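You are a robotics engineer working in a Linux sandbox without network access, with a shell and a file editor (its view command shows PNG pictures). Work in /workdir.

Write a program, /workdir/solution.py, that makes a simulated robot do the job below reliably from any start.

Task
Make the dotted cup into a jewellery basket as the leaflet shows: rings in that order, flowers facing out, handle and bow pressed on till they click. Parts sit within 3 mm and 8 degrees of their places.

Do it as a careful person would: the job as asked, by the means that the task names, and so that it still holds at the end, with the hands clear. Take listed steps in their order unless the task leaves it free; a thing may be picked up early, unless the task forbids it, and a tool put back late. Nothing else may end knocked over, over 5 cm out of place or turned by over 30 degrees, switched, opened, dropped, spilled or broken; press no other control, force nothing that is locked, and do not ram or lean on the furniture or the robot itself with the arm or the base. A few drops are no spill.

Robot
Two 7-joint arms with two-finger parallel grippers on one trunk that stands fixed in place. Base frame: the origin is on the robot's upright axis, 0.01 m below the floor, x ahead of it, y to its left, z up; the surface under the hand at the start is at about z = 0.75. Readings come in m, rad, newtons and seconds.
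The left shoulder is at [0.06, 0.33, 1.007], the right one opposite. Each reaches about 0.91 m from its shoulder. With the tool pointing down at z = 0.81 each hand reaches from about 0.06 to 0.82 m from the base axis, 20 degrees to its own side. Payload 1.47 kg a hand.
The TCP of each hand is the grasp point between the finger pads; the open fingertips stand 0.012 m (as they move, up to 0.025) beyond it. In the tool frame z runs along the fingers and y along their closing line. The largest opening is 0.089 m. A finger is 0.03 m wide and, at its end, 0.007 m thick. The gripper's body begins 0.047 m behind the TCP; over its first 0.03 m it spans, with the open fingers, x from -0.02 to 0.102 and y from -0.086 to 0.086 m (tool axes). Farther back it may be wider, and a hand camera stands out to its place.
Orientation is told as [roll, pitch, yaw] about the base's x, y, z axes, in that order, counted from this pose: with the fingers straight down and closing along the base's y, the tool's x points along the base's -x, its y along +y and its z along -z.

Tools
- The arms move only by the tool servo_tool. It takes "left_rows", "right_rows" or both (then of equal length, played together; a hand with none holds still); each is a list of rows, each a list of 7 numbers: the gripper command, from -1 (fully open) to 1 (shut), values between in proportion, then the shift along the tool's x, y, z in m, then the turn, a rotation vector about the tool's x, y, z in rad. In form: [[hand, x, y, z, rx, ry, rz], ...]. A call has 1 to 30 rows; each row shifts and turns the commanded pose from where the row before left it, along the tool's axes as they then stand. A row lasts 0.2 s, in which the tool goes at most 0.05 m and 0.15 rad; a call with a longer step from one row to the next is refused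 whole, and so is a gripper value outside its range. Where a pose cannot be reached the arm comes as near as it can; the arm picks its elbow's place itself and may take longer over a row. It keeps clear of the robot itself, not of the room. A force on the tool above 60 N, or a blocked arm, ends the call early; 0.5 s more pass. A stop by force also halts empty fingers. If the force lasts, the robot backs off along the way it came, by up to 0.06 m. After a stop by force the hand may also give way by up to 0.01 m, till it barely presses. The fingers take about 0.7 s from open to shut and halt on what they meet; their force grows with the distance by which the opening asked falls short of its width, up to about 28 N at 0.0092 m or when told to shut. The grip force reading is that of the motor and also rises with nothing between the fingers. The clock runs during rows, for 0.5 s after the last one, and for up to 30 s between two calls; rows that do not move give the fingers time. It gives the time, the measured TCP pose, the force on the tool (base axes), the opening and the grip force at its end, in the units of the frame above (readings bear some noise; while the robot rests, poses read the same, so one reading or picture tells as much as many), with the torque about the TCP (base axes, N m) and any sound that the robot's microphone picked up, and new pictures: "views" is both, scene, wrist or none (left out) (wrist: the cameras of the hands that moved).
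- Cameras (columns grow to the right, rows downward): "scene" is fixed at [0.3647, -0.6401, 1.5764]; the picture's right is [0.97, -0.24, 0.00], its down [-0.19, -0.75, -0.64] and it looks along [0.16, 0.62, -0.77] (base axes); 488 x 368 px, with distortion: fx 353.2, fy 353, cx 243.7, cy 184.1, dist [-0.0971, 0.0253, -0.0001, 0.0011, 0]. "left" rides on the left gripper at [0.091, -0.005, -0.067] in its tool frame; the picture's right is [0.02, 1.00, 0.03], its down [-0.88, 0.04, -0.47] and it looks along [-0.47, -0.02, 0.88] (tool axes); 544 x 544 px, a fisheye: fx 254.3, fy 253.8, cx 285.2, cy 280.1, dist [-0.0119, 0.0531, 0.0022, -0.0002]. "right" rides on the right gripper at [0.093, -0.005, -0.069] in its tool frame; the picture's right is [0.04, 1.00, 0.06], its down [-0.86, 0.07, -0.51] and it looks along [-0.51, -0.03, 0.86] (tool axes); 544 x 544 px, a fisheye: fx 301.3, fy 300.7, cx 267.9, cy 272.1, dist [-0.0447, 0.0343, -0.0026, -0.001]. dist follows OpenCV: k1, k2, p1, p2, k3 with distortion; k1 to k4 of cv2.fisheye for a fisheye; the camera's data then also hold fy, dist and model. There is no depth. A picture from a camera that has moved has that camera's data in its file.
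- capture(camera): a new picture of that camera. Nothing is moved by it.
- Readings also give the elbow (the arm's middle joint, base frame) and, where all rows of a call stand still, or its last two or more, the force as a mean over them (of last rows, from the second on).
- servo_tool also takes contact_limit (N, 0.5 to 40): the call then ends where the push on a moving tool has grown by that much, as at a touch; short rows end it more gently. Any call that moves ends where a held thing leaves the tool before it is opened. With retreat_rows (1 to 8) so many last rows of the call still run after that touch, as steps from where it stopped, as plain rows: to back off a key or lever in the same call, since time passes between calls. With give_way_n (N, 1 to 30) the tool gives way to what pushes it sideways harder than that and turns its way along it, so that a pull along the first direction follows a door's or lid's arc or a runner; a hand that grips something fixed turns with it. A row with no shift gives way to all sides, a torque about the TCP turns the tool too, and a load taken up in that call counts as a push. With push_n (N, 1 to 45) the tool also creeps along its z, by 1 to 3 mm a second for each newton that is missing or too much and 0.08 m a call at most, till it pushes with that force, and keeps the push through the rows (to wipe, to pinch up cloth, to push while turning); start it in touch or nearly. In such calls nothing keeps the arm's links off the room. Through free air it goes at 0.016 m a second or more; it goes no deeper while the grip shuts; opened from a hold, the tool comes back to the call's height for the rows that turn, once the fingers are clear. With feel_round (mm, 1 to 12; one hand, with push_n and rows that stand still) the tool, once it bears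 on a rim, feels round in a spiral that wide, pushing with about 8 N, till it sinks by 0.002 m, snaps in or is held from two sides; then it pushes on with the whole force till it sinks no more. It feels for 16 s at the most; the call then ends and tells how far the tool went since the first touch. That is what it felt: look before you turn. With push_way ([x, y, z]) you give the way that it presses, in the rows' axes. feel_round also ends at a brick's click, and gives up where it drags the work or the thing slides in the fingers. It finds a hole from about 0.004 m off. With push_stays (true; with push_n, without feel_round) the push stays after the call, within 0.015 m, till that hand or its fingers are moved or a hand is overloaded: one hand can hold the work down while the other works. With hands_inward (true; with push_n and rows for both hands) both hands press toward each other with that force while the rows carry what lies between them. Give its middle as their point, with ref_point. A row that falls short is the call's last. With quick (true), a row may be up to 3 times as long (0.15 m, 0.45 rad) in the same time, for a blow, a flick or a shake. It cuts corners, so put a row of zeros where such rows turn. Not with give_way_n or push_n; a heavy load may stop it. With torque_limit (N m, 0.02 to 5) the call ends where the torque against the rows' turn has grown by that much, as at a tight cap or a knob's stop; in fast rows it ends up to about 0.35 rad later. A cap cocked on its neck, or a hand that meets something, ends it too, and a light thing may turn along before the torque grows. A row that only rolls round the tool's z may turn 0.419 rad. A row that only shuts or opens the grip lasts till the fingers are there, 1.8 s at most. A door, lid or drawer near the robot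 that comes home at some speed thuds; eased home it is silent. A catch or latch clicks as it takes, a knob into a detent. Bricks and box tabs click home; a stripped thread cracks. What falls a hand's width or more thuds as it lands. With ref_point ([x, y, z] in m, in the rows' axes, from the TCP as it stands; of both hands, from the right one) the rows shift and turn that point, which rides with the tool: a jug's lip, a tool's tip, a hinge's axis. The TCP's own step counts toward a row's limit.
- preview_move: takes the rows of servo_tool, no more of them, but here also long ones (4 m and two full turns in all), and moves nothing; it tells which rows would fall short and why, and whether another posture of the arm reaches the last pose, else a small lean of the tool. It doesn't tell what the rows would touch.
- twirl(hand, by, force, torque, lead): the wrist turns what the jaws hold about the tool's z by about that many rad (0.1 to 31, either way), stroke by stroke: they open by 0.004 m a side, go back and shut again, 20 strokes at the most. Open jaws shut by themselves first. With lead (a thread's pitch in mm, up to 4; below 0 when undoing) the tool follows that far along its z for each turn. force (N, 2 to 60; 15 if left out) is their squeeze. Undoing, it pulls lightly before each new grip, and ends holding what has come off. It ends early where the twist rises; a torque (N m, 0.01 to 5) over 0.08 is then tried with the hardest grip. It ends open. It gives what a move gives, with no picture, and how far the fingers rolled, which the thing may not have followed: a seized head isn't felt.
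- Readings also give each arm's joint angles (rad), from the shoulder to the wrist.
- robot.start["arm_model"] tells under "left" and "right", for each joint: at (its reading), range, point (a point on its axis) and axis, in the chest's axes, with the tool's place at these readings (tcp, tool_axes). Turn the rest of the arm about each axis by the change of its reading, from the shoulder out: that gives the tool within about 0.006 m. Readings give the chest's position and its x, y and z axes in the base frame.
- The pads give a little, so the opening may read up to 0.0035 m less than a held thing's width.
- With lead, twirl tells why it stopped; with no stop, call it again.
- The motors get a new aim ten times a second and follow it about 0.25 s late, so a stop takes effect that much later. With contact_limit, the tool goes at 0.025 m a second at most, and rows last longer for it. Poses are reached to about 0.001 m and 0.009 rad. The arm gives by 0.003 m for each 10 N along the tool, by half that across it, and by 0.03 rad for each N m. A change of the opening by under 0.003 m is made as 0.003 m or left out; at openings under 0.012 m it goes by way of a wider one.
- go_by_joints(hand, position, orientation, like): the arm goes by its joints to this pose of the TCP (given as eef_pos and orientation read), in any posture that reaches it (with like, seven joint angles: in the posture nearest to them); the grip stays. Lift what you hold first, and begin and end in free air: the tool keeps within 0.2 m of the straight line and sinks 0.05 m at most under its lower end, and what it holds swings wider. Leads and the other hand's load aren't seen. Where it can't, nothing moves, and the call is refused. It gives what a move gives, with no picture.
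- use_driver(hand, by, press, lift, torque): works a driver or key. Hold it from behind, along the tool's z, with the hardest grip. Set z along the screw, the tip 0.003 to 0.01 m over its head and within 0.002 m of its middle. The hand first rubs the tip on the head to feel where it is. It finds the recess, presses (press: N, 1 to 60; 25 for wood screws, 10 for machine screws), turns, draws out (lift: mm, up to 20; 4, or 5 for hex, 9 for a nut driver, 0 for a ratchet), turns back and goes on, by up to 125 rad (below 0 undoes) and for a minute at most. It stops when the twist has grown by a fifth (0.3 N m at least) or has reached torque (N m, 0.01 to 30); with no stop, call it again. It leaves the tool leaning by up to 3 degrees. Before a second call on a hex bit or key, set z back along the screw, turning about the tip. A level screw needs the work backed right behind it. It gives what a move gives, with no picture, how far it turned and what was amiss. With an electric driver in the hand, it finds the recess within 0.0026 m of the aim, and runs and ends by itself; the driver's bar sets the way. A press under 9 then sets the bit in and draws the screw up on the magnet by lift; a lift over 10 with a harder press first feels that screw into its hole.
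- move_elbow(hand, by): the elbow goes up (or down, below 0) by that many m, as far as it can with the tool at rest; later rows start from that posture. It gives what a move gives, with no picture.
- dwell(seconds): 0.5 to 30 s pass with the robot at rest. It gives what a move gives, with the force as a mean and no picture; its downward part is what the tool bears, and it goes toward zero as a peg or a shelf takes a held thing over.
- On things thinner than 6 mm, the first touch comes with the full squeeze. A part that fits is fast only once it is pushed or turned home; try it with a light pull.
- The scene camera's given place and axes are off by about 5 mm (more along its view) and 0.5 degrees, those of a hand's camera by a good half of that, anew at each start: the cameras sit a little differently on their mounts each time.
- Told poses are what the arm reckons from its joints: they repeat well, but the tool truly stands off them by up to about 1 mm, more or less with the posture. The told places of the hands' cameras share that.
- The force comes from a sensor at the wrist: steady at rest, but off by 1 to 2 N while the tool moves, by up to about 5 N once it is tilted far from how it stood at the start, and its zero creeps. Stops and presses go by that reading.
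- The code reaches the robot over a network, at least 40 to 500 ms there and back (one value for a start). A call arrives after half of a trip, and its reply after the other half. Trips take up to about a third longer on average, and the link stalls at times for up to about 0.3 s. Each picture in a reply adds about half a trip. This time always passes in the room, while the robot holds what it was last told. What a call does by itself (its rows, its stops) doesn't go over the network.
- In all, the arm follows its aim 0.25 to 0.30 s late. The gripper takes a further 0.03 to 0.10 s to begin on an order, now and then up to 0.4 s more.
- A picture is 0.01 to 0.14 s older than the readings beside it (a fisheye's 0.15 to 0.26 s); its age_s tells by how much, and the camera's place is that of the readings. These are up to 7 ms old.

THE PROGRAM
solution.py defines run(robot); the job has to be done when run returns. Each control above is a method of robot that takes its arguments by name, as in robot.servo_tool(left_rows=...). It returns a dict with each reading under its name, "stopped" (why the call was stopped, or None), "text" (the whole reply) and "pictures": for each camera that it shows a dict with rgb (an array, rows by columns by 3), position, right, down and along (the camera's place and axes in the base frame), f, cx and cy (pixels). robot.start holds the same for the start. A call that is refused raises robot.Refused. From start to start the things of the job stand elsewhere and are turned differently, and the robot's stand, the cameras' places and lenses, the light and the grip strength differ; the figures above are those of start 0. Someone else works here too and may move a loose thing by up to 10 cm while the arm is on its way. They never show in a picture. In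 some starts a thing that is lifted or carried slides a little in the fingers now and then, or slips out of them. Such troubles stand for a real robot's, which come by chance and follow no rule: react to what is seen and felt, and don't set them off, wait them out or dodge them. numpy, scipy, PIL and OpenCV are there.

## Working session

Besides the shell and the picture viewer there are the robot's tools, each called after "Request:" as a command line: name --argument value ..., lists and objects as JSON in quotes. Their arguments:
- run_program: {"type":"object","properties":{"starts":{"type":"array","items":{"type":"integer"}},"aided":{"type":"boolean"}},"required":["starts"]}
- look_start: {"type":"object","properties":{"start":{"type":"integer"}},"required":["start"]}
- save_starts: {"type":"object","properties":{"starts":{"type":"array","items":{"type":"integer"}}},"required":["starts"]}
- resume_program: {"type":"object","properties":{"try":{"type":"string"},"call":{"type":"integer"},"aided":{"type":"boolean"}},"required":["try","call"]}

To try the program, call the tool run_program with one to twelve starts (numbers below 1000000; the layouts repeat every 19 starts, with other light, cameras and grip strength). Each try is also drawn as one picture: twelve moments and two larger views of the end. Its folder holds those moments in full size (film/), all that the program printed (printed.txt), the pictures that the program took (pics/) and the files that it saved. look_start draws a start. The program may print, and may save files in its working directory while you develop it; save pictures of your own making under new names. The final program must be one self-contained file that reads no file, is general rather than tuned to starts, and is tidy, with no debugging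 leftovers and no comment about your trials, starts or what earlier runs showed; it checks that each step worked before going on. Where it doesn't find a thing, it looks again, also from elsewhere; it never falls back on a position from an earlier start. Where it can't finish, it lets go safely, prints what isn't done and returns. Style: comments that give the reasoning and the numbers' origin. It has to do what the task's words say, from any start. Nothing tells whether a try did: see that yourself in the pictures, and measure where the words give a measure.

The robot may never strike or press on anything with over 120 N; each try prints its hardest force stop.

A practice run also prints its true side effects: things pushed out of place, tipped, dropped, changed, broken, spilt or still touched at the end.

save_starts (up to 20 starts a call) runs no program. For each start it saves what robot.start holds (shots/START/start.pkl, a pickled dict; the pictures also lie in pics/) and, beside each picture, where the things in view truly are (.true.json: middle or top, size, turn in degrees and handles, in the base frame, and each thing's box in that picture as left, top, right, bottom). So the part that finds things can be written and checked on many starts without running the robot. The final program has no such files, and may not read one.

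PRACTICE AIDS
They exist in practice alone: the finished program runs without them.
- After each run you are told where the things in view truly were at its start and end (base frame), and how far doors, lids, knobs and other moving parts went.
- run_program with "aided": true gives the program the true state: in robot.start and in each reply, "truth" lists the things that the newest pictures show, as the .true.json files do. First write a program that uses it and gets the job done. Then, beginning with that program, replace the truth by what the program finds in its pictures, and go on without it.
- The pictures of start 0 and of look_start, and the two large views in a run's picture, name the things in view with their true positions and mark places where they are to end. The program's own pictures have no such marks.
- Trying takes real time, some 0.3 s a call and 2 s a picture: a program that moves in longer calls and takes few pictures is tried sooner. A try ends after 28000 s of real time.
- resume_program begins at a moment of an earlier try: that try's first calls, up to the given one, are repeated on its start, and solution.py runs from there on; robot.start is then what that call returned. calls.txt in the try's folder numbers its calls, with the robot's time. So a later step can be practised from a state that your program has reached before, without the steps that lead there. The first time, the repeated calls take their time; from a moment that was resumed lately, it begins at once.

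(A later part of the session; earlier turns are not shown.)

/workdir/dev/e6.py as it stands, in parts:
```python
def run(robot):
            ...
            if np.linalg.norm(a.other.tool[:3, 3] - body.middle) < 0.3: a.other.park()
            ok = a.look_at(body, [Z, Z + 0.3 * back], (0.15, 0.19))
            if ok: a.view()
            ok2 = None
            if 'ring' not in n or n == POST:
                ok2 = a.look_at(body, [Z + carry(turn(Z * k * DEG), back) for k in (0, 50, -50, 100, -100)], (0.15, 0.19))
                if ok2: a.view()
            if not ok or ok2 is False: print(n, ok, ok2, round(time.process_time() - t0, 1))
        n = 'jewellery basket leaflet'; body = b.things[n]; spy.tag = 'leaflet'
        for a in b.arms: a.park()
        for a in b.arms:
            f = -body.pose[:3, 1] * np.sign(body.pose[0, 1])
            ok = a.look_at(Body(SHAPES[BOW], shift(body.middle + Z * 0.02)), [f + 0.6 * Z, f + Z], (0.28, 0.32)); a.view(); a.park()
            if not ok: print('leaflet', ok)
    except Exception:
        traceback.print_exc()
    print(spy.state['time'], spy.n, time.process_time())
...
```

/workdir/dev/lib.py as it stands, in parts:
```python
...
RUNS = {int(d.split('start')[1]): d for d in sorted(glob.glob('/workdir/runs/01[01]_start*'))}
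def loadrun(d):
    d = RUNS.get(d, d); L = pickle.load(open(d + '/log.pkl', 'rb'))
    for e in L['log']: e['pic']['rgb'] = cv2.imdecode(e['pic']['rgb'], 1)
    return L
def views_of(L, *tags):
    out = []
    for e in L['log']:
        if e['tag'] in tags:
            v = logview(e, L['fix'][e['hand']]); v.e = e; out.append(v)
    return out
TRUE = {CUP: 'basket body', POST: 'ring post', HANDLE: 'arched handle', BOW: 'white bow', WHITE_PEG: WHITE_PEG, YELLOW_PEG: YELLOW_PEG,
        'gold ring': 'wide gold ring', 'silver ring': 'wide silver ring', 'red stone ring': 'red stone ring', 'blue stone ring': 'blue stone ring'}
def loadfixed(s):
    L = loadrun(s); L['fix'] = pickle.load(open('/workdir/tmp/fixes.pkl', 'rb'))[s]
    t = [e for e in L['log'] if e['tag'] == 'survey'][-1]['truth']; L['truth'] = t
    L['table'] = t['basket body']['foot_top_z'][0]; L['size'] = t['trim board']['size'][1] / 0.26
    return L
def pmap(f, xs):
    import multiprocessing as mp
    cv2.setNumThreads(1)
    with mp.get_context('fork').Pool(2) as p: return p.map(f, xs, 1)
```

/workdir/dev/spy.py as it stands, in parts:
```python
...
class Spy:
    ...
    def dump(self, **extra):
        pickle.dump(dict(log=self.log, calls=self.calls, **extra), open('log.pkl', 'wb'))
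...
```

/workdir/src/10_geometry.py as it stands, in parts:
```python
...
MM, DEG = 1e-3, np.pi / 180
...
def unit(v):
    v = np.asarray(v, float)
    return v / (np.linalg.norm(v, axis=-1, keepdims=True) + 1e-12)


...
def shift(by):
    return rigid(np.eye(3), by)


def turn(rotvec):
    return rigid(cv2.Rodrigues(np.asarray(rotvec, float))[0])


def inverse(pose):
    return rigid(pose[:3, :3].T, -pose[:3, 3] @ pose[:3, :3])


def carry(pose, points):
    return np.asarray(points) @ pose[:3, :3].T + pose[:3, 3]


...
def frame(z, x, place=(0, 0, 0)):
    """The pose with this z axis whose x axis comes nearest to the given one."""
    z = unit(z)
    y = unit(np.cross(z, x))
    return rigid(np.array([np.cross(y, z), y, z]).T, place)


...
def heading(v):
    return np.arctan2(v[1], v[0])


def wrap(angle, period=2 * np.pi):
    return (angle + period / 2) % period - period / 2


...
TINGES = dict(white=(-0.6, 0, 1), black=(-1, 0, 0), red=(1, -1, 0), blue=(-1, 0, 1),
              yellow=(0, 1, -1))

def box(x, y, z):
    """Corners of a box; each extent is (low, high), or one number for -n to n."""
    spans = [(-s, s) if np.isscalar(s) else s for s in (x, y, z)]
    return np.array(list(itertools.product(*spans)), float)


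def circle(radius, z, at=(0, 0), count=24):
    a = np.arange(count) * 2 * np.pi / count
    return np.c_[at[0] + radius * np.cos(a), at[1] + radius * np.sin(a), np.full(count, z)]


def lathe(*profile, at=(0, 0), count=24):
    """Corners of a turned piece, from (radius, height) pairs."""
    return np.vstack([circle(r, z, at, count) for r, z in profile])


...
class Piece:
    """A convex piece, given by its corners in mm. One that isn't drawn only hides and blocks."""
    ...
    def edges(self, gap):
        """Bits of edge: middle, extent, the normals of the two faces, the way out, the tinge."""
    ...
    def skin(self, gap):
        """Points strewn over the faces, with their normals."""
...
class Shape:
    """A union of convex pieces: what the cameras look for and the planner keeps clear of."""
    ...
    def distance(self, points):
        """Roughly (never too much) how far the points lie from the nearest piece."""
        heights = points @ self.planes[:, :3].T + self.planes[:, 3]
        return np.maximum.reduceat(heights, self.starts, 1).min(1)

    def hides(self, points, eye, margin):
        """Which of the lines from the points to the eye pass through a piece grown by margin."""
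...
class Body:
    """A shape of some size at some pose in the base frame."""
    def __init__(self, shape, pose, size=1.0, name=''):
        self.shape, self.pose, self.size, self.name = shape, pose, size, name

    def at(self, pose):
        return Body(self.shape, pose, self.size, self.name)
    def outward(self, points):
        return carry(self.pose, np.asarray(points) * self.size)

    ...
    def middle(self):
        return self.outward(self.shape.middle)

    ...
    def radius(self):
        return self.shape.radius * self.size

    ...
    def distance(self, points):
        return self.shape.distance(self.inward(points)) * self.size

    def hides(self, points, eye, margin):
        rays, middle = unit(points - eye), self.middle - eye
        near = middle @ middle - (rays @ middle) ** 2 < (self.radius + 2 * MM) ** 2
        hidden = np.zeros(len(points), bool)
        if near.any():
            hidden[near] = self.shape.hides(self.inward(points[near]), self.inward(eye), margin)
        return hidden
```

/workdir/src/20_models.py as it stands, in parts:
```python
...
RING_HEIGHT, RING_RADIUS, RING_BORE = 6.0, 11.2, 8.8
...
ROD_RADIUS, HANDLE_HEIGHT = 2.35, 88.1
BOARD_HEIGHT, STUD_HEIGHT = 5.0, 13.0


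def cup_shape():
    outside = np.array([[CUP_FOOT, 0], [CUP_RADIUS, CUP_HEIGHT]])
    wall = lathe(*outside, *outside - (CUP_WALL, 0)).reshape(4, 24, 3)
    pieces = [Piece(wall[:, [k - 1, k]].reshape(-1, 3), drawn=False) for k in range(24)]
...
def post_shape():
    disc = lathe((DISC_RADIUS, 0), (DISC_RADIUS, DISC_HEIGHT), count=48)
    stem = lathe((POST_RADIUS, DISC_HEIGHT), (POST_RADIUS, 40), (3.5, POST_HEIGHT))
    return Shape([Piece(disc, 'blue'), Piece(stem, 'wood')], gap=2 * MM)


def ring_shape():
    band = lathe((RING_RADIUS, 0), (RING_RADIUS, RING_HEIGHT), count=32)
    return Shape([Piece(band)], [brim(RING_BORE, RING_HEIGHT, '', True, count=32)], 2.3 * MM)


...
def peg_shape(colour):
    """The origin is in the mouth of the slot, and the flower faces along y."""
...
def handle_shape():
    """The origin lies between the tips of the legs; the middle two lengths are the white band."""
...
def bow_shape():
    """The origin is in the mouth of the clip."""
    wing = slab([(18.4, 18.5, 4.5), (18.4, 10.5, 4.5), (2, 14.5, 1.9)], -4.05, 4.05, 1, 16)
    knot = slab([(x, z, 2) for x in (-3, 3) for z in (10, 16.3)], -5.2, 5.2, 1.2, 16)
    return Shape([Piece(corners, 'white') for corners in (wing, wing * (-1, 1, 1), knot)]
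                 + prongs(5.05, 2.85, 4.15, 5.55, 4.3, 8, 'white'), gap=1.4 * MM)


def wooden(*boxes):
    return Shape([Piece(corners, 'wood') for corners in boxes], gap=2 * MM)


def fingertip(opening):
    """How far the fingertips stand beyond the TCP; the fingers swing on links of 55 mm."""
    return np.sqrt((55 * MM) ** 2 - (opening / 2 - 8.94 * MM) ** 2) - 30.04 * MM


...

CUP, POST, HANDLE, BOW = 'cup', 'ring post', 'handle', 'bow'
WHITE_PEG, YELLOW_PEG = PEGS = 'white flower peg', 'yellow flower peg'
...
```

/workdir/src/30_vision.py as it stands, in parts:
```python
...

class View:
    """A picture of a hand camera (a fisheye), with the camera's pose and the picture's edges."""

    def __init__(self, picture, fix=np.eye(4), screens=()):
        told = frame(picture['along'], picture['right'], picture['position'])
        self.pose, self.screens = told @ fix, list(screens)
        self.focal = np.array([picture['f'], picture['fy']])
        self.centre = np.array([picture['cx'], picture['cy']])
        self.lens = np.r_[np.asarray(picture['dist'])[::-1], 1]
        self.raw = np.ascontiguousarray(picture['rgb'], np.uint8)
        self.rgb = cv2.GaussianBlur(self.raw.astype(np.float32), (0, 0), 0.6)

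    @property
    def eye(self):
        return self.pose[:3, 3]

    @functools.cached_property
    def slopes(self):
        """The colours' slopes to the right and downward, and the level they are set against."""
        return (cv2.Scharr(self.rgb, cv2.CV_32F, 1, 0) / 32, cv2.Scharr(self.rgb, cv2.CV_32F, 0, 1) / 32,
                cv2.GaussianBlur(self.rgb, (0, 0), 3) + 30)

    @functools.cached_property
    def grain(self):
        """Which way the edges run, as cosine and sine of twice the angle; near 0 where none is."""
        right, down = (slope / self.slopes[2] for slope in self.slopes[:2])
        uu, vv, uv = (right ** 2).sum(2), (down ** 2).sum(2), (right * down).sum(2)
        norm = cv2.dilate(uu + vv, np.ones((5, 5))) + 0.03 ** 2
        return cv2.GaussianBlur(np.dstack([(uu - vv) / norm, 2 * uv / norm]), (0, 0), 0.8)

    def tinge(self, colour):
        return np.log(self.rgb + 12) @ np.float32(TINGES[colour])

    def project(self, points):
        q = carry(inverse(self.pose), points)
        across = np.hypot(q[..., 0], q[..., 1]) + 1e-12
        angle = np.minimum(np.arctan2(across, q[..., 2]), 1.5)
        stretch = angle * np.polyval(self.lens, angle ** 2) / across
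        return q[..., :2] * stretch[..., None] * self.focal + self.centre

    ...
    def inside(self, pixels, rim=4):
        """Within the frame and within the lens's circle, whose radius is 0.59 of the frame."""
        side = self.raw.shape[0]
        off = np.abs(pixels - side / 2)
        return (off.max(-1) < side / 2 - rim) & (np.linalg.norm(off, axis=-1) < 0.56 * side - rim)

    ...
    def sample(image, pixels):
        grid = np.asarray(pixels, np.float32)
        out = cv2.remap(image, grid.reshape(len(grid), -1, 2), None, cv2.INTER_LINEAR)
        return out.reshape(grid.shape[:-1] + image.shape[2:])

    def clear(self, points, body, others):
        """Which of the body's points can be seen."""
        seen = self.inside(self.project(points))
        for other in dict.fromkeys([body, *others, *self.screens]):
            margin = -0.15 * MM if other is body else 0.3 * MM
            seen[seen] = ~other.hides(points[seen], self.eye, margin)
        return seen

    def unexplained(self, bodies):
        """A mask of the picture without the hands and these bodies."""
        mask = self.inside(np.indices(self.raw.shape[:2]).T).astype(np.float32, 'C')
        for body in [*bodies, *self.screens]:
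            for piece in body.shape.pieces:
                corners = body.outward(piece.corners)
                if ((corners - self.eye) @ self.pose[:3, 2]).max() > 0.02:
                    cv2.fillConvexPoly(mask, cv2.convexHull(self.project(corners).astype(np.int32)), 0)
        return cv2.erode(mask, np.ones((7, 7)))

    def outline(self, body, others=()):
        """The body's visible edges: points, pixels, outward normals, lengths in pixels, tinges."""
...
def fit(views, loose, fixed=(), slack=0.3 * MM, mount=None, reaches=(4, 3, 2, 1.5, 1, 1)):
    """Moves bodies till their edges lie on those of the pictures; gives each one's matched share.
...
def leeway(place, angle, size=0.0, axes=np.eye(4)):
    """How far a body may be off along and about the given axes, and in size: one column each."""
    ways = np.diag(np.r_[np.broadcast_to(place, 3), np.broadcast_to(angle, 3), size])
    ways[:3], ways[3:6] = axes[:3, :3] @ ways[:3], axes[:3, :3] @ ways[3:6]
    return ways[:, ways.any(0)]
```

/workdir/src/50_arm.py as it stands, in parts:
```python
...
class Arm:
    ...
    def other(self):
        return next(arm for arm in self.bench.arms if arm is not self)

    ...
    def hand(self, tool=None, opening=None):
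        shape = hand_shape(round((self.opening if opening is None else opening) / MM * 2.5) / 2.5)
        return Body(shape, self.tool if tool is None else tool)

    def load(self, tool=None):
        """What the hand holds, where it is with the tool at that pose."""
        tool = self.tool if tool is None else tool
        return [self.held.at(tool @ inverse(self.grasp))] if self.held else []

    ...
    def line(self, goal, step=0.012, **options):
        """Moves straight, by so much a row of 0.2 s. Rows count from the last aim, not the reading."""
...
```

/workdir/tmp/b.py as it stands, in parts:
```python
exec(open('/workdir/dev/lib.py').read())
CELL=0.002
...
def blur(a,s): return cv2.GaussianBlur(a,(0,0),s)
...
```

View /workdir/tmp/a.png

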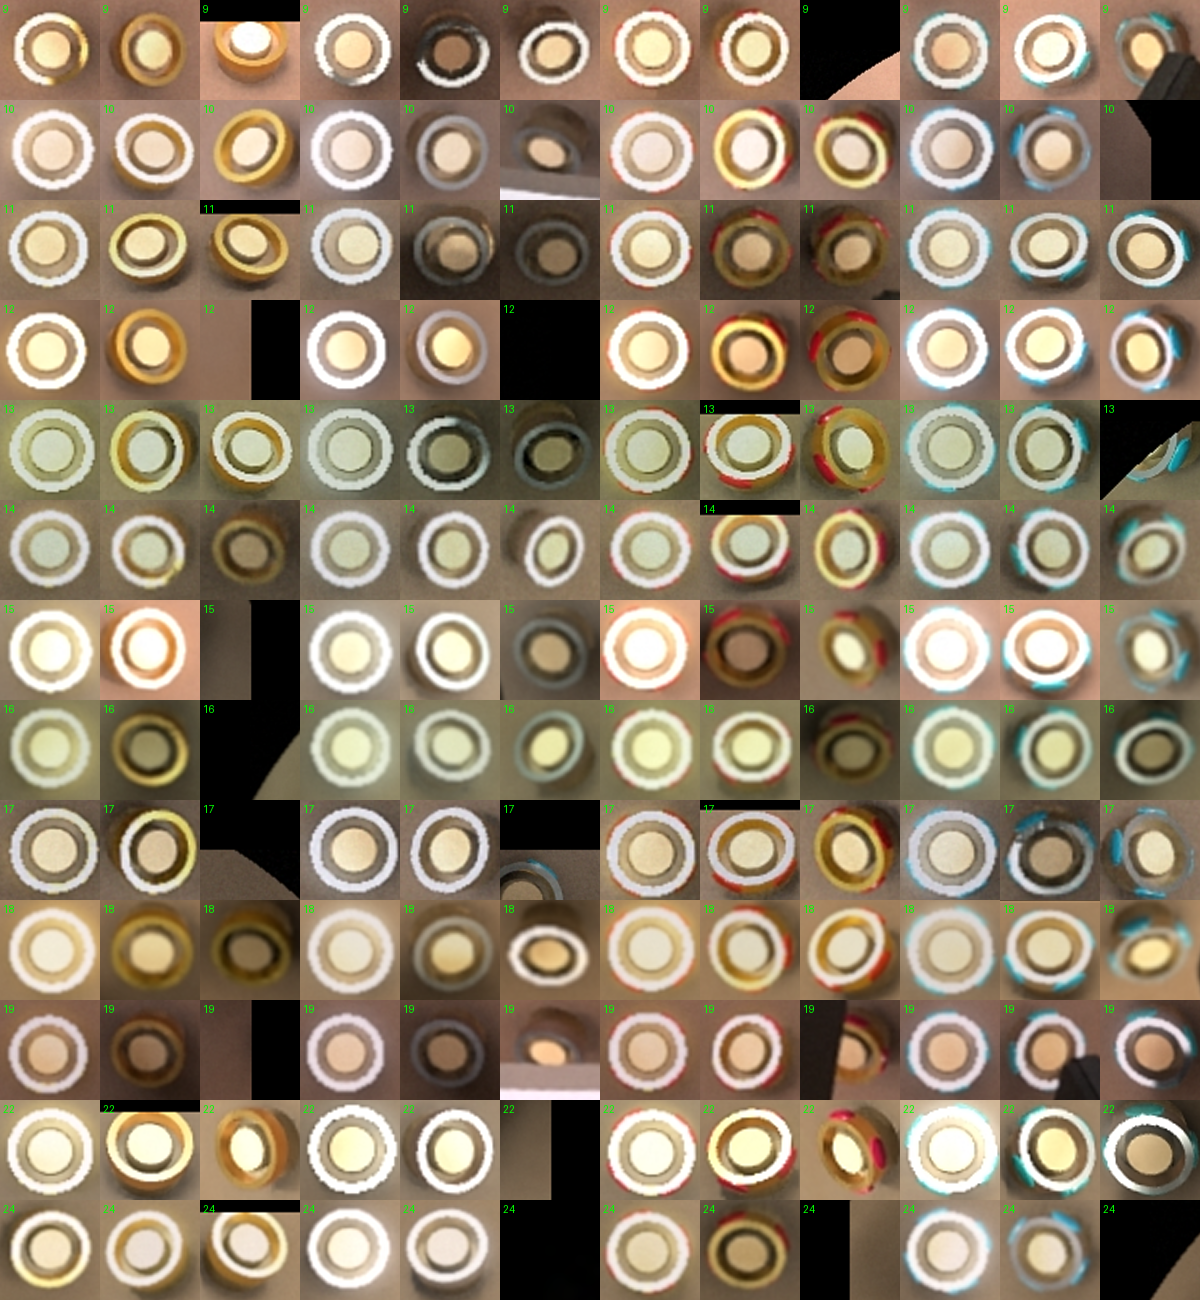

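```bash
cd /workdir && python3 - <<'EOF'
p='src/20_models.py'; s=open(p).read()
a=s.index('def wooden('); b=s.index('def fingertip(')
s=s[:a]+'''def board_shape(*fittings):
    plate = Piece(box(120, 130, (0, BOARD_HEIGHT)), 'board')
    return Shape([plate] + [Piece(corners + (*at, BOARD_HEIGHT), 'wood')
                            for corners, places in fittings for at in places], gap=3 * MM)


def leaflet_shape():
    """The origin is under the middle of the sheet's lower edge; y points away from the reader."""
    across, up = np.meshgrid(np.linspace(-210, 210, 9), np.linspace(2, 302, 7))
    sheet = carry(SHEET, [(u, v, w) for u, w in zip(across.flat, up.flat) for v in (0, 0.3)])
    stand = np.vstack([sheet + (0, 1, -1), box(210, (1, 193), (0, 1))])
    return Shape([Piece(sheet), Piece(stand * (0.99, 1, 0.99), drawn=False)], gap=10 * MM)


'''+s[b:]
a=s.index("CUP, POST, HANDLE, BOW =")
s=s[:a]+'''CUP, POST, HANDLE, BOW, LEAFLET = 'cup', 'ring post', 'handle', 'bow', 'leaflet'
WHITE_PEG, YELLOW_PEG = PEGS = 'white flower peg', 'yellow flower peg'
RINGS = 'gold ring', 'silver ring', 'red stone ring', 'blue stone ring'
RING_BOARD, TRIM_BOARD = BOARDS = 'ring board', 'trim board'
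SHAPES = {CUP: cup_shape(), POST: post_shape(), HANDLE: handle_shape(), BOW: bow_shape(),
          WHITE_PEG: peg_shape('white'), YELLOW_PEG: peg_shape('yellow'),
          **dict.fromkeys(RINGS, ring_shape()), LEAFLET: leaflet_shape(),
          RING_BOARD: board_shape((lathe((RING_RADIUS, 0), (RING_RADIUS, 8)), STUDS),
                                  (lathe((6, 8), (6, 13)), STUDS)),
          TRIM_BOARD: board_shape((box(42, 8, (0, 16)), [BLOCK]), (box(12, 2.2, (0, 15.7)), FINS[:1]),
                                  (box(12, 6, (0, 3.6)), FINS[1:]), (box(12, 1, (3.6, 21.7)), FINS[1:]))}
'''
s=s.replace('''BOARD_HEIGHT, STUD_HEIGHT = 5.0, 13.0
''','''BOARD_HEIGHT, STUD_HEIGHT = 5.0, 13.0
# Fixed on the two boards: studs for the rings on one; the handle's block and three fins on the other.
STUDS = [(0, -10), (70, -10), (0, -80), (70, -80)]
BLOCK, FINS = (-40, 30), [(60, -50), (0, -80), (-70, -80)]
SHEET = turn(-X * 30 * DEG)  # the leaflet leans back
''')
open(p,'w').write(s)
p='src/30_vision.py'; s=open(p).read()
s=s.replace('''    def tinge(self, colour):
        return np.log(self.rgb + 12) @ np.float32(TINGES[colour])
''','''    @functools.cached_property
    def bustle(self):
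        """How strongly edges cross nearby: high on small things, low on wood grain and long edges."""
        right, down = (slope / self.slopes[2] for slope in self.slopes[:2])
        uu, vv, uv = (blur(a.sum(2), 3) for a in (right ** 2, down ** 2, right * down))
        weaker = (uu + vv - np.hypot(uu - vv, 2 * uv)) / 2
        return np.sqrt(np.maximum(weaker - np.median(weaker), 0))

    def tinge(self, colour, pixels):
        return np.log(self.sample(self.rgb, pixels) + 12) @ TINGES[colour]
''')
s=s.replace("cv2.GaussianBlur(np.dstack([(uu - vv) / norm, 2 * uv / norm]), (0, 0), 0.8)","blur(np.dstack([(uu - vv) / norm, 2 * uv / norm]), 0.8)")
s=s.replace("cv2.GaussianBlur(self.raw.astype(np.float32), (0, 0), 0.6)","blur(self.raw.astype(np.float32), 0.6)").replace("cv2.GaussianBlur(self.rgb, (0, 0), 3)","blur(self.rgb, 3)")
s=s.replace('''class View:''','''def blur(image, by):
    return cv2.GaussianBlur(image, (0, 0), by)


class View:''')
s=s.replace("if ((corners - self.eye) @ self.pose[:3, 2]).max() > 0.02:","if piece.colour != 'board' and ((corners - self.eye) @ self.pose[:3, 2]).max() > 0.02:")
open(p,'w').write(s)
p='src/10_geometry.py'; s=open(p).read()
s=s.replace("              yellow=(0, 1, -1))","              yellow=(0, 1, -1), paper=(0, 0, 1))")
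s=s.replace("        self.shape, self.pose, self.size, self.name = shape, pose, size, name\n","        self.shape, self.pose, self.size, self.name = shape, pose, size, name\n        self.match = 0.0  # how well it agreed with the pictures in which it was found\n")
open(p,'w').write(s)
EOF
cat > src/40_finding.py <<'EOF'


# ---------------------------------------------------------------- finding things in pictures

# How each thing may rest: which way is down in its own axes, and after how many degrees of turn
# about the vertical it looks the same again (0: it is round).
RESTS = {CUP: [(-Z, 180)], POST: [(-Z, 0), (X + 0.53 * Z, 360)], HANDLE: [(-Z, 180), (Y, 360)],
         BOW: [(Y, 360), (-Z, 180), (Z, 180), (X, 360)], **dict.fromkeys(RINGS, [(-Z, 0)]),
         **dict.fromkeys(PEGS, [(down, 360) for down in (Y, -Z, -Y, Z, X - Y, -X - Y)])}
COLOURS = {POST: 'blue', HANDLE: 'red', BOW: 'white', WHITE_PEG: 'white', YELLOW_PEG: 'yellow'}
CELL = 3 * MM
GROUND = np.dstack(np.mgrid[0.21:1:CELL, -0.85:0.7:CELL, :1])  # the table top, as far as the arms reach


def resting(name, spot, size):
    """The thing in all its resting poses, turned in steps that move its far end by 4 mm."""
    shape, bodies = SHAPES[name], []
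    for down, period in RESTS[name]:
        lie = inverse(frame(-down, X if abs(down[0]) < 0.9 else Z))
        for yaw in np.linspace(0, period * DEG, int(period * DEG * shape.radius / (4 * MM)) + 1, False):
            body = Body(shape, turn(Z * yaw) @ lie, size, name)
            bodies.append(body.at(shift(spot - np.r_[body.middle[:2], body.bottom]) @ body.pose))
    return bodies


def colour_contrast(views, body, others):
    """How well the body's coloured parts stand out in that colour from all around: -1 to 1."""
    colour, contrasts = COLOURS[body.name], []
    points = body.outward(body.shape.skin[body.shape.colours == colour, 0])
    for view in views:
        own = view.project(points[view.clear(points, body, others)])
        if len(own) > 10:
            gap = 1 + 1.5 * MM * view.focal[0] / np.linalg.norm(body.middle - view.eye)
            around = (own[:, None] + circle(2 * gap, 0, count=6)[:, :2]).reshape(-1, 2)
            around = around[cKDTree(own).query(around)[0] > gap]
            on, off = view.tinge(colour, own), view.tinge(colour, around)
            contrasts.append(np.tanh((on[:, None] - off) / 0.2).mean())
    return np.mean(contrasts) if contrasts else 0


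def weigh(views, body, play, others=(), reaches=(3, 2, 1.5, 1, 1)):
    """Fits the body and notes its match: the share of its edges seen, less if its colour is off."""
    body.match = fit(views, {body: play}, others, 0.5 * MM, reaches=reaches)[0]
    if body.name in COLOURS:
        body.match -= 0.5 * max(0.5 - colour_contrast(views, body, others), 0)
    return body.match


def seek(views, guesses, span, rises, play, others=(), keep=14):
    """The best fit among the guesses, each slid by up to span and raised by each of the rises."""
    pixel = min(np.linalg.norm(guesses[0].middle - view.eye) / view.focal[0] for view in views)
    steps = np.linspace(-span, span, int(span / pixel) + 1)
    offsets = np.array(list(itertools.product(steps, steps, rises, [1])), np.float32)
    ranked = []
    for guess in guesses:
        score, length = np.zeros(len(offsets)), 20
        for view in views:
            points, pixels, normals, lengths, _ = view.outline(guess, others)
            if len(points):
                moves = (view.project(points + MM * np.eye(3)[:, None]) - pixels) / MM
                slid = offsets @ np.vstack([moves, pixels[None]]).reshape(4, -1).astype(np.float32)
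                grain = view.sample(view.grain, slid.reshape(len(offsets), -1, 2))
                u, v = normals.T
                wanted = np.c_[u * u - v * v, 2 * u * v] * lengths[:, None]
                score += grain.reshape(len(offsets), -1) @ wanted.ravel().astype(np.float32)
                length += lengths.sum()
        slid = guess.at(shift(offsets[score.argmax(), :3]) @ guess.pose)
        ranked.append((-score.max() / length ** 0.7, slid))
    best = [body for _, body in sorted(ranked, key=lambda pair: pair[0])[:keep]]
    return max(best, key=lambda body: weigh(views, body, play, others))


def nearest(views, point, count=3):
    """The nearest views that show this point."""
    showing = [view for view in views if view.inside(view.project(point), 25)
               and not any(hand.hides(point[None], view.eye, 3 * MM) for hand in view.screens)]
    return sorted(showing or views, key=lambda view: np.linalg.norm(view.eye - point))[:count]


class Chart:
    """Where on the table the views show something besides the known bodies."""

    def __init__(self, views, table, known):
        self.ground, total, weights = GROUND + Z * table, 0, 0.1
        points = self.ground + Z * 12 * MM
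        for view in views:
            pixels = view.project(points)
            weight = (0.3 / np.maximum(np.linalg.norm(points - view.eye, axis=2), 0.25)) ** 4
            weight *= view.sample(view.unexplained(known), pixels)
            total, weights = total + weight * view.sample(view.bustle, pixels), weights + weight
        self.cells = (total / weights).astype(np.float32)

    def spots(self, radius, count):
        """The likeliest places for a thing of this radius."""
        cells = blur(self.cells, radius / 2.5 / CELL) - blur(self.cells, (radius + 0.02) / CELL)
        tops = (cells == cv2.dilate(cells, np.ones((5, 5)))) & (cells > 0.004)
        return list(self.ground[tops][np.argsort(-cells[tops])[:count]])

    def poses(self, marks, count=12):
        """The likeliest poses for a thing that shows at these places in its own frame."""
        poses = [shift(spot) @ turn(Z * yaw * DEG) @ shift(-mark) for spot in self.spots(0.012, 25)
                 for mark in marks for yaw in range(0, 360, 3)]
        places = np.array([carry(pose, [*marks, (0, 0, 0)]) for pose in poses])
        cells = View.sample(blur(self.cells, 2), (places[:, :-1] - GROUND[0, 0])[..., 1::-1] / CELL)
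        scores, best = np.sqrt(np.minimum(cells, 0.06)).sum(1) + 0.5 * cells.sum(1), []
        for _ in range(count):
            best.append(poses[scores.argmax()])
            scores[np.abs(places - places[scores.argmax()]).max((1, 2)) < 0.03] = 0
        return best

    def heaps(self):
        """Whatever else is large, as blocks 0.1 m high to keep clear of."""
        solid = cv2.morphologyEx(np.uint8(blur(self.cells, 3) > 0.015), cv2.MORPH_OPEN, np.ones((19, 19)))
        outlines = cv2.findContours(solid, cv2.RETR_EXTERNAL, cv2.CHAIN_APPROX_SIMPLE)[0]
        feet = [self.ground[line[:, 0, 1], line[:, 0, 0]] / MM for line in outlines]
        return [Body(Shape([Piece(np.vstack([foot, foot + Z * 100]))], gap=0.02), np.eye(4)) for foot in feet]


def find_leaflet(views, table):
    """Tries the sheet all over the table: just inside its edge it is whiter than just outside."""
    shape = SHAPES[LEAFLET]
    edge = shape.edges[::8, 0]
    inward = unit(edge.mean(0) - edge) * 0.018
    places, offers = GROUND[150::5, 60:-40:5].reshape(-1, 3) + Z * table, []
    for yaw in np.arange(-134, -45, 4) * DEG:
        sides = [carry(turn(Z * yaw), edge + way) + places[:, None] for way in (inward, -inward)]
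        scores = 0
        for view in views:
            inner, outer = (view.project(points) for points in sides)
            step = view.tinge('paper', inner) - view.tinge('paper', outer)
            scores = scores + (np.clip(step, -0.4, 0.4) * view.inside(inner) * view.inside(outer)).sum(1)
        offers.append((-scores.max(), yaw, places[scores.argmax()]))
    guesses = [Body(shape, shift(place) @ turn(Z * yaw), 1, LEAFLET) for _, yaw, place in sorted(offers)[:5]]
    play = leeway(0.02, (0, 0, 4 * DEG))
    return max(guesses, key=lambda body: weigh(views, body, play, reaches=(9, 7, 5, 4, 3, 2, 1, 1)))


def name_rings(samples):
    """Names four rings from the (view, points) that show each, by comparing them with one another."""
    red, yellow = ([np.concatenate([view.tinge(colour, view.project(points)) for view, points in ring])
                    for ring in samples] for colour in ('red', 'yellow'))
    traits = np.array([(y.mean(), np.percentile(r, 95), -np.percentile(r, 5)) for r, y in zip(red, yellow)])
    # The columns: golden, has red spots, has blue spots. The red stones are set in gold.
    likeness = traits @ np.array([(0.3, 0, 0), (-0.3, 0, 0), (0.3, 1, 0), (-0.3, 0, 1)]).T
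    name_rings.margin = np.diff(sorted(likeness[range(4), order].sum() for order in itertools.permutations(range(4))))[-1]
    best = max(itertools.permutations(range(4)), key=lambda order: likeness[range(4), order].sum())
    return [RINGS[k] for k in best]


def read_ring_order(views, leaflet):
    """Steps 3 to 6 each show their ring in a small box, at these places on the sheet (mm)."""
    patch = np.mgrid[-8:9, :1, -7:8].reshape(3, -1).T
    icons = [leaflet.outward(carry(SHEET, patch + (across, 0, up)) * MM)
             for across, up in ((90.5, 262), (191, 262), (-111.5, 174.3), (-10.5, 174.3))]
    return name_rings([[(view, icon) for view in nearest(views, icon[0], 2)] for icon in icons])


def find_cup(views, table, known):
    """The first thing found, with its size and the table's height still open."""
    play, cups = leeway(4 * MM, (0, 0, 4 * DEG), 0.03), []
    for spot in Chart(views, table, known).spots(0.05, 5):
        near = nearest(views, spot, 4)
        sizes = [resting(CUP, spot, size)[0] for size in (0.92, 0.98, 1.04, 1.1)]
        cup = seek(near, sizes, 0.02, np.linspace(-9, 9, 7) * MM, play)
        cups.append(seek(near, resting(CUP, cup.pose[:3, 3], cup.size), 0, [0], play, keep=6))
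    return max(cups, key=lambda cup: cup.match)


def find_board(views, name, chart, size):
    marks = STUDS if name == RING_BOARD else FINS + [np.add(BLOCK, (end, 0)) for end in (-35, 35)]
    play, boards = leeway((5 * MM, 5 * MM, 0), (0, 0, 3 * DEG)), []
    for pose in chart.poses(np.pad(marks, ((0, 0), (0, 1))) * MM * size):
        guesses = [Body(SHAPES[name], pose @ turn(Z * k * DEG), size, name) for k in (-4, -2, 0, 2, 4)]
        boards.append(seek(nearest(views, pose[:3, 3]), guesses, 0.012, [0], play, keep=1))
    return max(boards, key=lambda board: board.match)


def find_part(views, name, spots, size, known):
    """The part's best fit near each of the spots, the best first."""
    rises = np.array([0, 2.5, BOARD_HEIGHT] + [STUD_HEIGHT] * (name in RINGS) + [8] * (name == HANDLE))
    play, found = leeway((2 * MM, 2 * MM, MM), (3 * DEG, 3 * DEG, 8 * DEG)), []
    for spot in spots:
        others = [body for body in known if body.distance(spot[None]) < 0.08]
        span = 6 * MM + 0.3 * SHAPES[name].radius
        found.append(seek(nearest(views, spot), resting(name, spot, size), span, rises * MM * size, play, others))
    return sorted(found, key=lambda body: -body.match)
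EOF
cat > tmp/a.py <<'EOF'
exec(open('/workdir/dev/lib.py').read())
def one(s):
    L=loadrun(s); vs=views_of(L,'survey'); ah=views_of(L,'ahead'); T=vs[-1].e['truth']; t0=time.time()
    def rep(b,n):
        nonlocal t0
        t=T[n]; e=np.linalg.norm(b.middle[:2]-t['centre'][:2])/MM; dt=time.time()-t0; t0=time.time()
        return '%s m%.2f e%.0f z%.0f y%.0f %.0fs%s| '%(n[:6],b.match,e,(b.bottom-t['foot_top_z'][0])/MM,wrap(heading(b.pose[:3,0])-t['yaw']*DEG,np.pi)/DEG,dt,' BAD' if e>8 else '')
    leaf=find_leaflet(ah,0.745); o='%2d '%s+rep(leaf,'jewellery basket leaflet')
    cup=find_cup(vs,leaf.pose[2,3],[leaf]); o+=rep(cup,'basket body')
    ch=Chart(vs,cup.pose[2,3],[leaf,cup]); bs=[]
    for n in BOARDS: bs.append(find_board(vs,n,ch,cup.size)); o+=rep(bs[-1],n)
    r=read_ring_order(ah,leaf); o+=''.join(x[0] for x in r)+' %.2f '%name_rings.margin
    lv=views_of(L,'leaflet')
    if lv:
        weigh(lv,leaf,leeway(0.005,DEG)); r=read_ring_order(lv,leaf); o+=''.join(x[0] for x in r)+' %.2f'%name_rings.margin
    return o,[(b.name,b.pose,b.size) for b in [leaf,cup]+bs]
r=pmap(one,sorted(RUNS)); print('\n'.join(x[0] for x in r)); pickle.dump(dict(zip(sorted(RUNS),[x[1] for x in r])),open('tmp/big.pkl','wb'))
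EOF
python3 tmp/a.py 2>&1 | tail -30
```

```text
 0 jewell m0.97 e0 z5 y-0 1s| basket m0.60 e1 z0 y1 5s| ring b m0.62 e1 z0 y0 2s| trim b m0.76 e1 z0 y0 2s| gbrs 0.01 
 1 jewell m0.97 e2 z4 y-1 1s| basket m0.61 e2 z-1 y-0 5s| ring b m0.85 e2 z-1 y-0 2s| trim b m0.85 e1 z-1 y-1 2s| gbrs 0.02 
 2 jewell m0.97 e1 z5 y1 1s| basket m0.62 e0 z-1 y-0 4s| ring b m0.74 e2 z-1 y0 2s| trim b m0.77 e0 z-1 y0 2s| gbrs 0.02 
 3 jewell m0.94 e1 z5 y0 1s| basket m0.62 e1 z0 y1 4s| ring b m0.72 e1 z0 y0 2s| trim b m0.76 e1 z0 y-0 1s| gbrs 0.02 
 4 jewell m0.97 e2 z3 y-0 1s| basket m0.64 e1 z-3 y0 5s| ring b m0.81 e1 z-3 y0 2s| trim b m0.82 e0 z-3 y-1 2s| gbrs 0.03 
 5 jewell m0.97 e1 z7 y0 1s| basket m0.60 e1 z2 y-0 5s| ring b m0.53 e5 z2 y-0 2s| trim b m0.55 e2 z2 y1 2s| gbrs 0.01 
 6 jewell m0.96 e1 z4 y-0 1s| basket m0.55 e0 z-0 y0 5s| ring b m0.75 e0 z-0 y-0 2s| trim b m0.81 e3 z-0 y0 2s| gbrs 0.02 
 7 jewell m0.98 e0 z4 y-0 1s| basket m0.55 e1 z-1 y1 5s| ring b m0.74 e1 z-1 y-0 2s| trim b m0.78 e2 z-1 y-0 2s| gbrs 0.01 
 8 jewell m0.95 e1 z5 y-0 1s| basket m0.60 e1 z2 y-1 5s| ring b m0.47 e1 z2 y-2 2s| trim b m0.72 e3 z2 y0 2s| gbrs 0.03 
 9 jewell m0.96 e3 z5 y-1 1s| basket m0.55 e1 z0 y-0 5s| ring b m0.62 e1 z0 y0 2s| trim b m0.52 e2 z0 y0 2s| gbrs 0.03 gbrs 0.02
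10 jewell m0.97 e3 z5 y-0 1s| basket m0.61 e1 z-2 y0 5s| ring b m0.72 e2 z-2 y-0 2s| trim b m0.75 e1 z-2 y-0 2s| gbrs 0.02 gbrs 0.02
11 jewell m0.97 e1 z3 y0 1s| basket m0.60 e0 z-1 y0 4s| ring b m0.81 e1 z-1 y-0 2s| trim b m0.80 e1 z-1 y0 2s| gbrs 0.02 gbrs 0.04
12 jewell m0.97 e2 z5 y0 1s| basket m0.62 e2 z0 y1 4s| ring b m0.83 e1 z0 y-0 2s| trim b m0.84 e2 z0 y0 2s| gbrs 0.02 gbrs 0.01
13 jewell m0.96 e0 z3 y-0 1s| basket m0.64 e0 z-1 y-0 5s| ring b m0.86 e1 z-1 y-0 2s| trim b m0.86 e0 z-1 y-0 2s| gbrs 0.02 gbrs 0.06
14 jewell m0.98 e2 z4 y1 1s| basket m0.58 e1 z0 y-1 4s| ring b m0.77 e2 z0 y-0 2s| trim b m0.78 e1 z0 y0 2s| gbrs 0.01 gsrb 0.02
15 jewell m0.93 e0 z6 y0 1s| basket m0.55 e1 z-2 y1 4s| ring b m0.71 e3 z-2 y0 2s| trim b m0.76 e4 z-2 y0 2s| gbrs 0.01 gbrs 0.00
16 jewell m0.97 e2 z5 y-0 1s| basket m0.61 e1 z-1 y-0 4s| ring b m0.68 e2 z-1 y-0 2s| trim b m0.79 e1 z-1 y0 2s| gbrs 0.01 gbrs 0.04
17 jewell m0.97 e1 z4 y-0 1s| basket m0.64 e1 z-1 y-0 4s| ring b m0.82 e1 z-1 y-0 2s| trim b m0.85 e0 z-1 y0 2s| gbrs 0.03 gbrs 0.06
18 jewell m0.98 e1 z5 y-0 1s| basket m0.58 e1 z-1 y1 5s| ring b m0.67 e1 z-1 y-0 2s| trim b m0.67 e2 z-1 y0 2s| gbrs 0.02 gbrs 0.03
19 jewell m0.96 e1 z3 y-0 1s| basket m0.62 e1 z0 y0 5s| ring b m0.76 e1 z0 y1 2s| trim b m0.82 e1 z0 y-0 2s| gbrs 0.03 gbrs 0.07
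22 jewell m0.95 e2 z5 y-0 1s| basket m0.66 e1 z1 y0 4s| ring b m0.62 e2 z1 y0 2s| trim b m0.66 e1 z1 y-0 1s| gbrs 0.02 gbrs 0.07
24 jewell m0.97 e1 z7 y0 1s| basket m0.58 e1 z1 y-0 5s| ring b m0.68 e1 z1 y0 2s| trim b m0.76 e2 z1 y1 2s| gbrs 0.02 gbrs 0.03
```

```bash
cd /workdir && cat > tmp/a.py <<'EOF'
exec(open('/workdir/dev/lib.py').read())
big=pickle.load(open('tmp/big.pkl','rb'))
def traits(samples):
    red, yellow = ([np.concatenate([view.tinge(colour, view.project(points)) for view, points in ring]) for ring in samples] for colour in ('red', 'yellow'))
    t=np.array([(y.mean(), np.percentile(r, 90), -np.percentile(r, 10)) for r, y in zip(red, yellow)])
    return ' '.join('[%s]'%' '.join('%3d'%(x*100) for x in r) for r in (t-t[1])[[0,2,3]])
def one(s):
    L=loadfixed(s); n,p,z=big[s][0]; leaf=Body(SHAPES[n],p,z,n); o='%2d '%s
    patch=np.array([(7*np.sin(a),0,w-3.5*np.cos(a)) for a in np.linspace(-1.3,1.3,21) for w in (-2,-1,0)])
    for v in views_of(L,'leaflet')[1:]:
        weigh([v],leaf,leeway(0.005,DEG))
        icons = [leaf.outward(carry(SHEET, patch + (across, 0, up)) * MM) for across, up in ((90.5, 262), (-10.5, 174.3), (-111.5, 174.3),(191, 262))]
        o+=traits([[(v,i)] for i in icons])+' || '
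    vs=views_of(L,*[TRUE[n] for n in RINGS],TRUE[POST],'survey'); S=[]
    for n in RINGS:
        t=vs[-1].e['truth'][TRUE[n]]; c=np.array(t['centre']); R=[]
        for v in nearest([v for v in vs if unit(v.eye-c)[2]<0.87],c,2):
            b=Body(SHAPES[n],shift(c-Z*0.003),L['size'],n); weigh([v],b,leeway(MM,0))
            P=b.outward(b.shape.skin[np.abs(b.shape.skin[:,1,2])<0.5,0]); R.append((v,P[v.clear(P,b,[])]))
        S.append(R)
    return o+traits(S)
print('\n'.join(pmap(one,[9,10,11,12,13,14,15,16,17,18,19,22,24])))
EOF
python3 tmp/a.py 2>&1 | tail -30
```

```text
    return o+traits(S)
             ~~~~~~^^^
  File "/workdir/tmp/a.py", line 4, in traits
    red, yellow = ([np.concatenate([view.tinge(colour, view.project(points)) for view, points in ring]) for ring in samples] for colour in ('red', 'yellow'))
    ^^^^^^^^^^^
  File "/workdir/tmp/a.py", line 4, in <genexpr>
    red, yellow = ([np.concatenate([view.tinge(colour, view.project(points)) for view, points in ring]) for ring in samples] for colour in ('red', 'yellow'))
                                    ~~~~~~~~~~^^^^^^^^^^^^^^^^^^^^^^^^^^^^^^
  File "/workdir/src/30_vision.py", line 48, in tinge
    return np.log(self.sample(self.rgb, pixels) + 12) @ TINGES[colour]
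                  ~~~~~~~~~~~^^^^^^^^^^^^^^^^^^
  File "/workdir/src/30_vision.py", line 73, in sample
    out = cv2.remap(image, grid.reshape(len(grid), -1, 2), None, cv2.INTER_LINEAR)
                           ~~~~~~~~~~~~^^^^^^^^^^^^^^^^^^
ValueError: cannot reshape array of size 0 into shape (0,newaxis,2)
"""

The above exception was the direct cause of the following exception:

Traceback (most recent call last):
  File "/workdir/tmp/a.py", line 22, in <module>
    print('\n'.join(pmap(one,[9,10,11,12,13,14,15,16,17,18,19,22,24])))
                    ~~~~^^^^^^^^^^^^^^^^^^^^^^^^^^^^^^^^^^^^^^^^^^^^^
  File "<string>", line 99, in pmap
ValueError: cannot reshape array of size 0 into shape (0,newaxis,2)
```

```bash
cd /workdir && python3 - <<'EOF'
p='src/30_vision.py'; s=open(p).read()
s=s.replace('''        out = cv2.remap(image, grid.reshape(len(grid), -1, 2), None, cv2.INTER_LINEAR)
''','''        out = grid if not grid.size else cv2.remap(image, grid.reshape(len(grid), -1, 2), None, cv2.INTER_LINEAR)
''')
open(p,'w').write(s)
EOF
sed -i 's/R.append((v,P\[v.clear(P,b,\[\])\]))/R.append((v,P[v.clear(P,b,[])])); len(R[-1][1]) or print(s,n,v.e["tag"],v.project(c),len(P),b.middle-c)/' tmp/a.py; python3 tmp/a.py 2>&1 | tail -30
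```

```text
    ...<5 lines>...
                    overwrite_input=overwrite_input,
                    method=method)
    r = func(a, **kwargs)
    result = _quantile(arr,
                       quantiles=q,
    ...<2 lines>...
                       out=out,
                       weights=wgt)
    slices_having_nans = np.isnan(arr[-1, ...])
                                  ~~~^^^^^^^^^
IndexError: index -1 is out of bounds for axis 0 with size 0
"""

The above exception was the direct cause of the following exception:

Traceback (most recent call last):
  File "/workdir/tmp/a.py", line 22, in <module>
    print('\n'.join(pmap(one,[9,10,11,12,13,14,15,16,17,18,19,22,24])))
                    ~~~~^^^^^^^^^^^^^^^^^^^^^^^^^^^^^^^^^^^^^^^^^^^^^
  File "<string>", line 99, in pmap
IndexError: index -1 is out of bounds for axis 0 with size 0
```

```bash
cd /workdir && python3 -u tmp/a.py 2>&1 | grep -v '^ ' | head; python3 -u tmp/a.py 2>&1 | head -3
```

```text
24 blue stone ring ring post [-179.8128   68.0544] 80 [0. 0. 0.]
24 blue stone ring ring post [430.33   447.7462] 80 [0. 0. 0.]
/workdir/tmp/a.py:5: RuntimeWarning: Mean of empty slice.
numpy/_core/_methods.py:144: RuntimeWarning: invalid value encountered in scalar divide
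multiprocessing.pool.RemoteTraceback: 
"""
Traceback (most recent call last):
IndexError: index -1 is out of bounds for axis 0 with size 0
"""

24 blue stone ring ring post [-179.8128   68.0544] 80 [0. 0. 0.]
24 blue stone ring ring post [430.33   447.7462] 80 [0. 0. 0.]
/workdir/tmp/a.py:5: RuntimeWarning: Mean of empty slice.
```

```bash
cd /workdir && sed -i 's/,22,24\]/,22]/' tmp/a.py; python3 -u tmp/a.py 2>&1 | tail -14
```

```text
 9 [ 16  10  -8] [  8  12  -4] [ -1  -2   5] || [ 26  12  -9] [  6  82 -27] [ -5 -14  44]
10 [ 29  15 -12] [ 12  26  -9] [ -2  -4  15] || [ 39  10 -11] [ 22  77 -11] [-10  -8  53]
11 [ 18  11  -7] [  8  19  -6] [ -1  -2   9] || [ 28  11 -13] [ 21  63 -23] [ -5   0  42]
12 [ 17  11  -8] [  9  18  -7] [  0  -3  10] || [ 49  17 -13] [ 24  94  -3] [-12  -9  51]
13 [ 24  15 -10] [ 10  25  -8] [ -2  -3  16] || [ 31  10  -6] [ 21  63 -15] [-17  -7  81]
14 [ 29   9  -6] [ 18  20  -5] [ -4  -2   9] || [ 32  18 -11] [  9  70 -16] [ -2  -2  56]
15 [ 20   9  -6] [ 10  13  -4] [ -2  -2   6] || [ 10 -10   9] [ 21  63  -5] [ -7 -15  58]
16 [ 27  15 -11] [ 13  30 -10] [ -1  -3  19] || [ 26   9 -10] [ 17  43 -17] [ -8  -8  29]
17 [ 32  14  -9] [ 16  29  -9] [ -3  -4  17] || [ 42  20 -11] [ 33  83 -25] [-21  -2  68]
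18 [ 18   7  -5] [  9  13  -4] [ -1  -2   7] || [ 55  13 -11] [ 32  55 -13] [-15  -4  60]
19 [ 30  18 -12] [ 13  38 -12] [ -1  -3  23] || [ 27  13   4] [ 10  69  -9] [-14 -17  52]
22 [ 24  17 -12] [  9  37 -10] [  0  -4  19] || [ 39  26 -12] [  5 113 -29] [ -5  -1  67]
```

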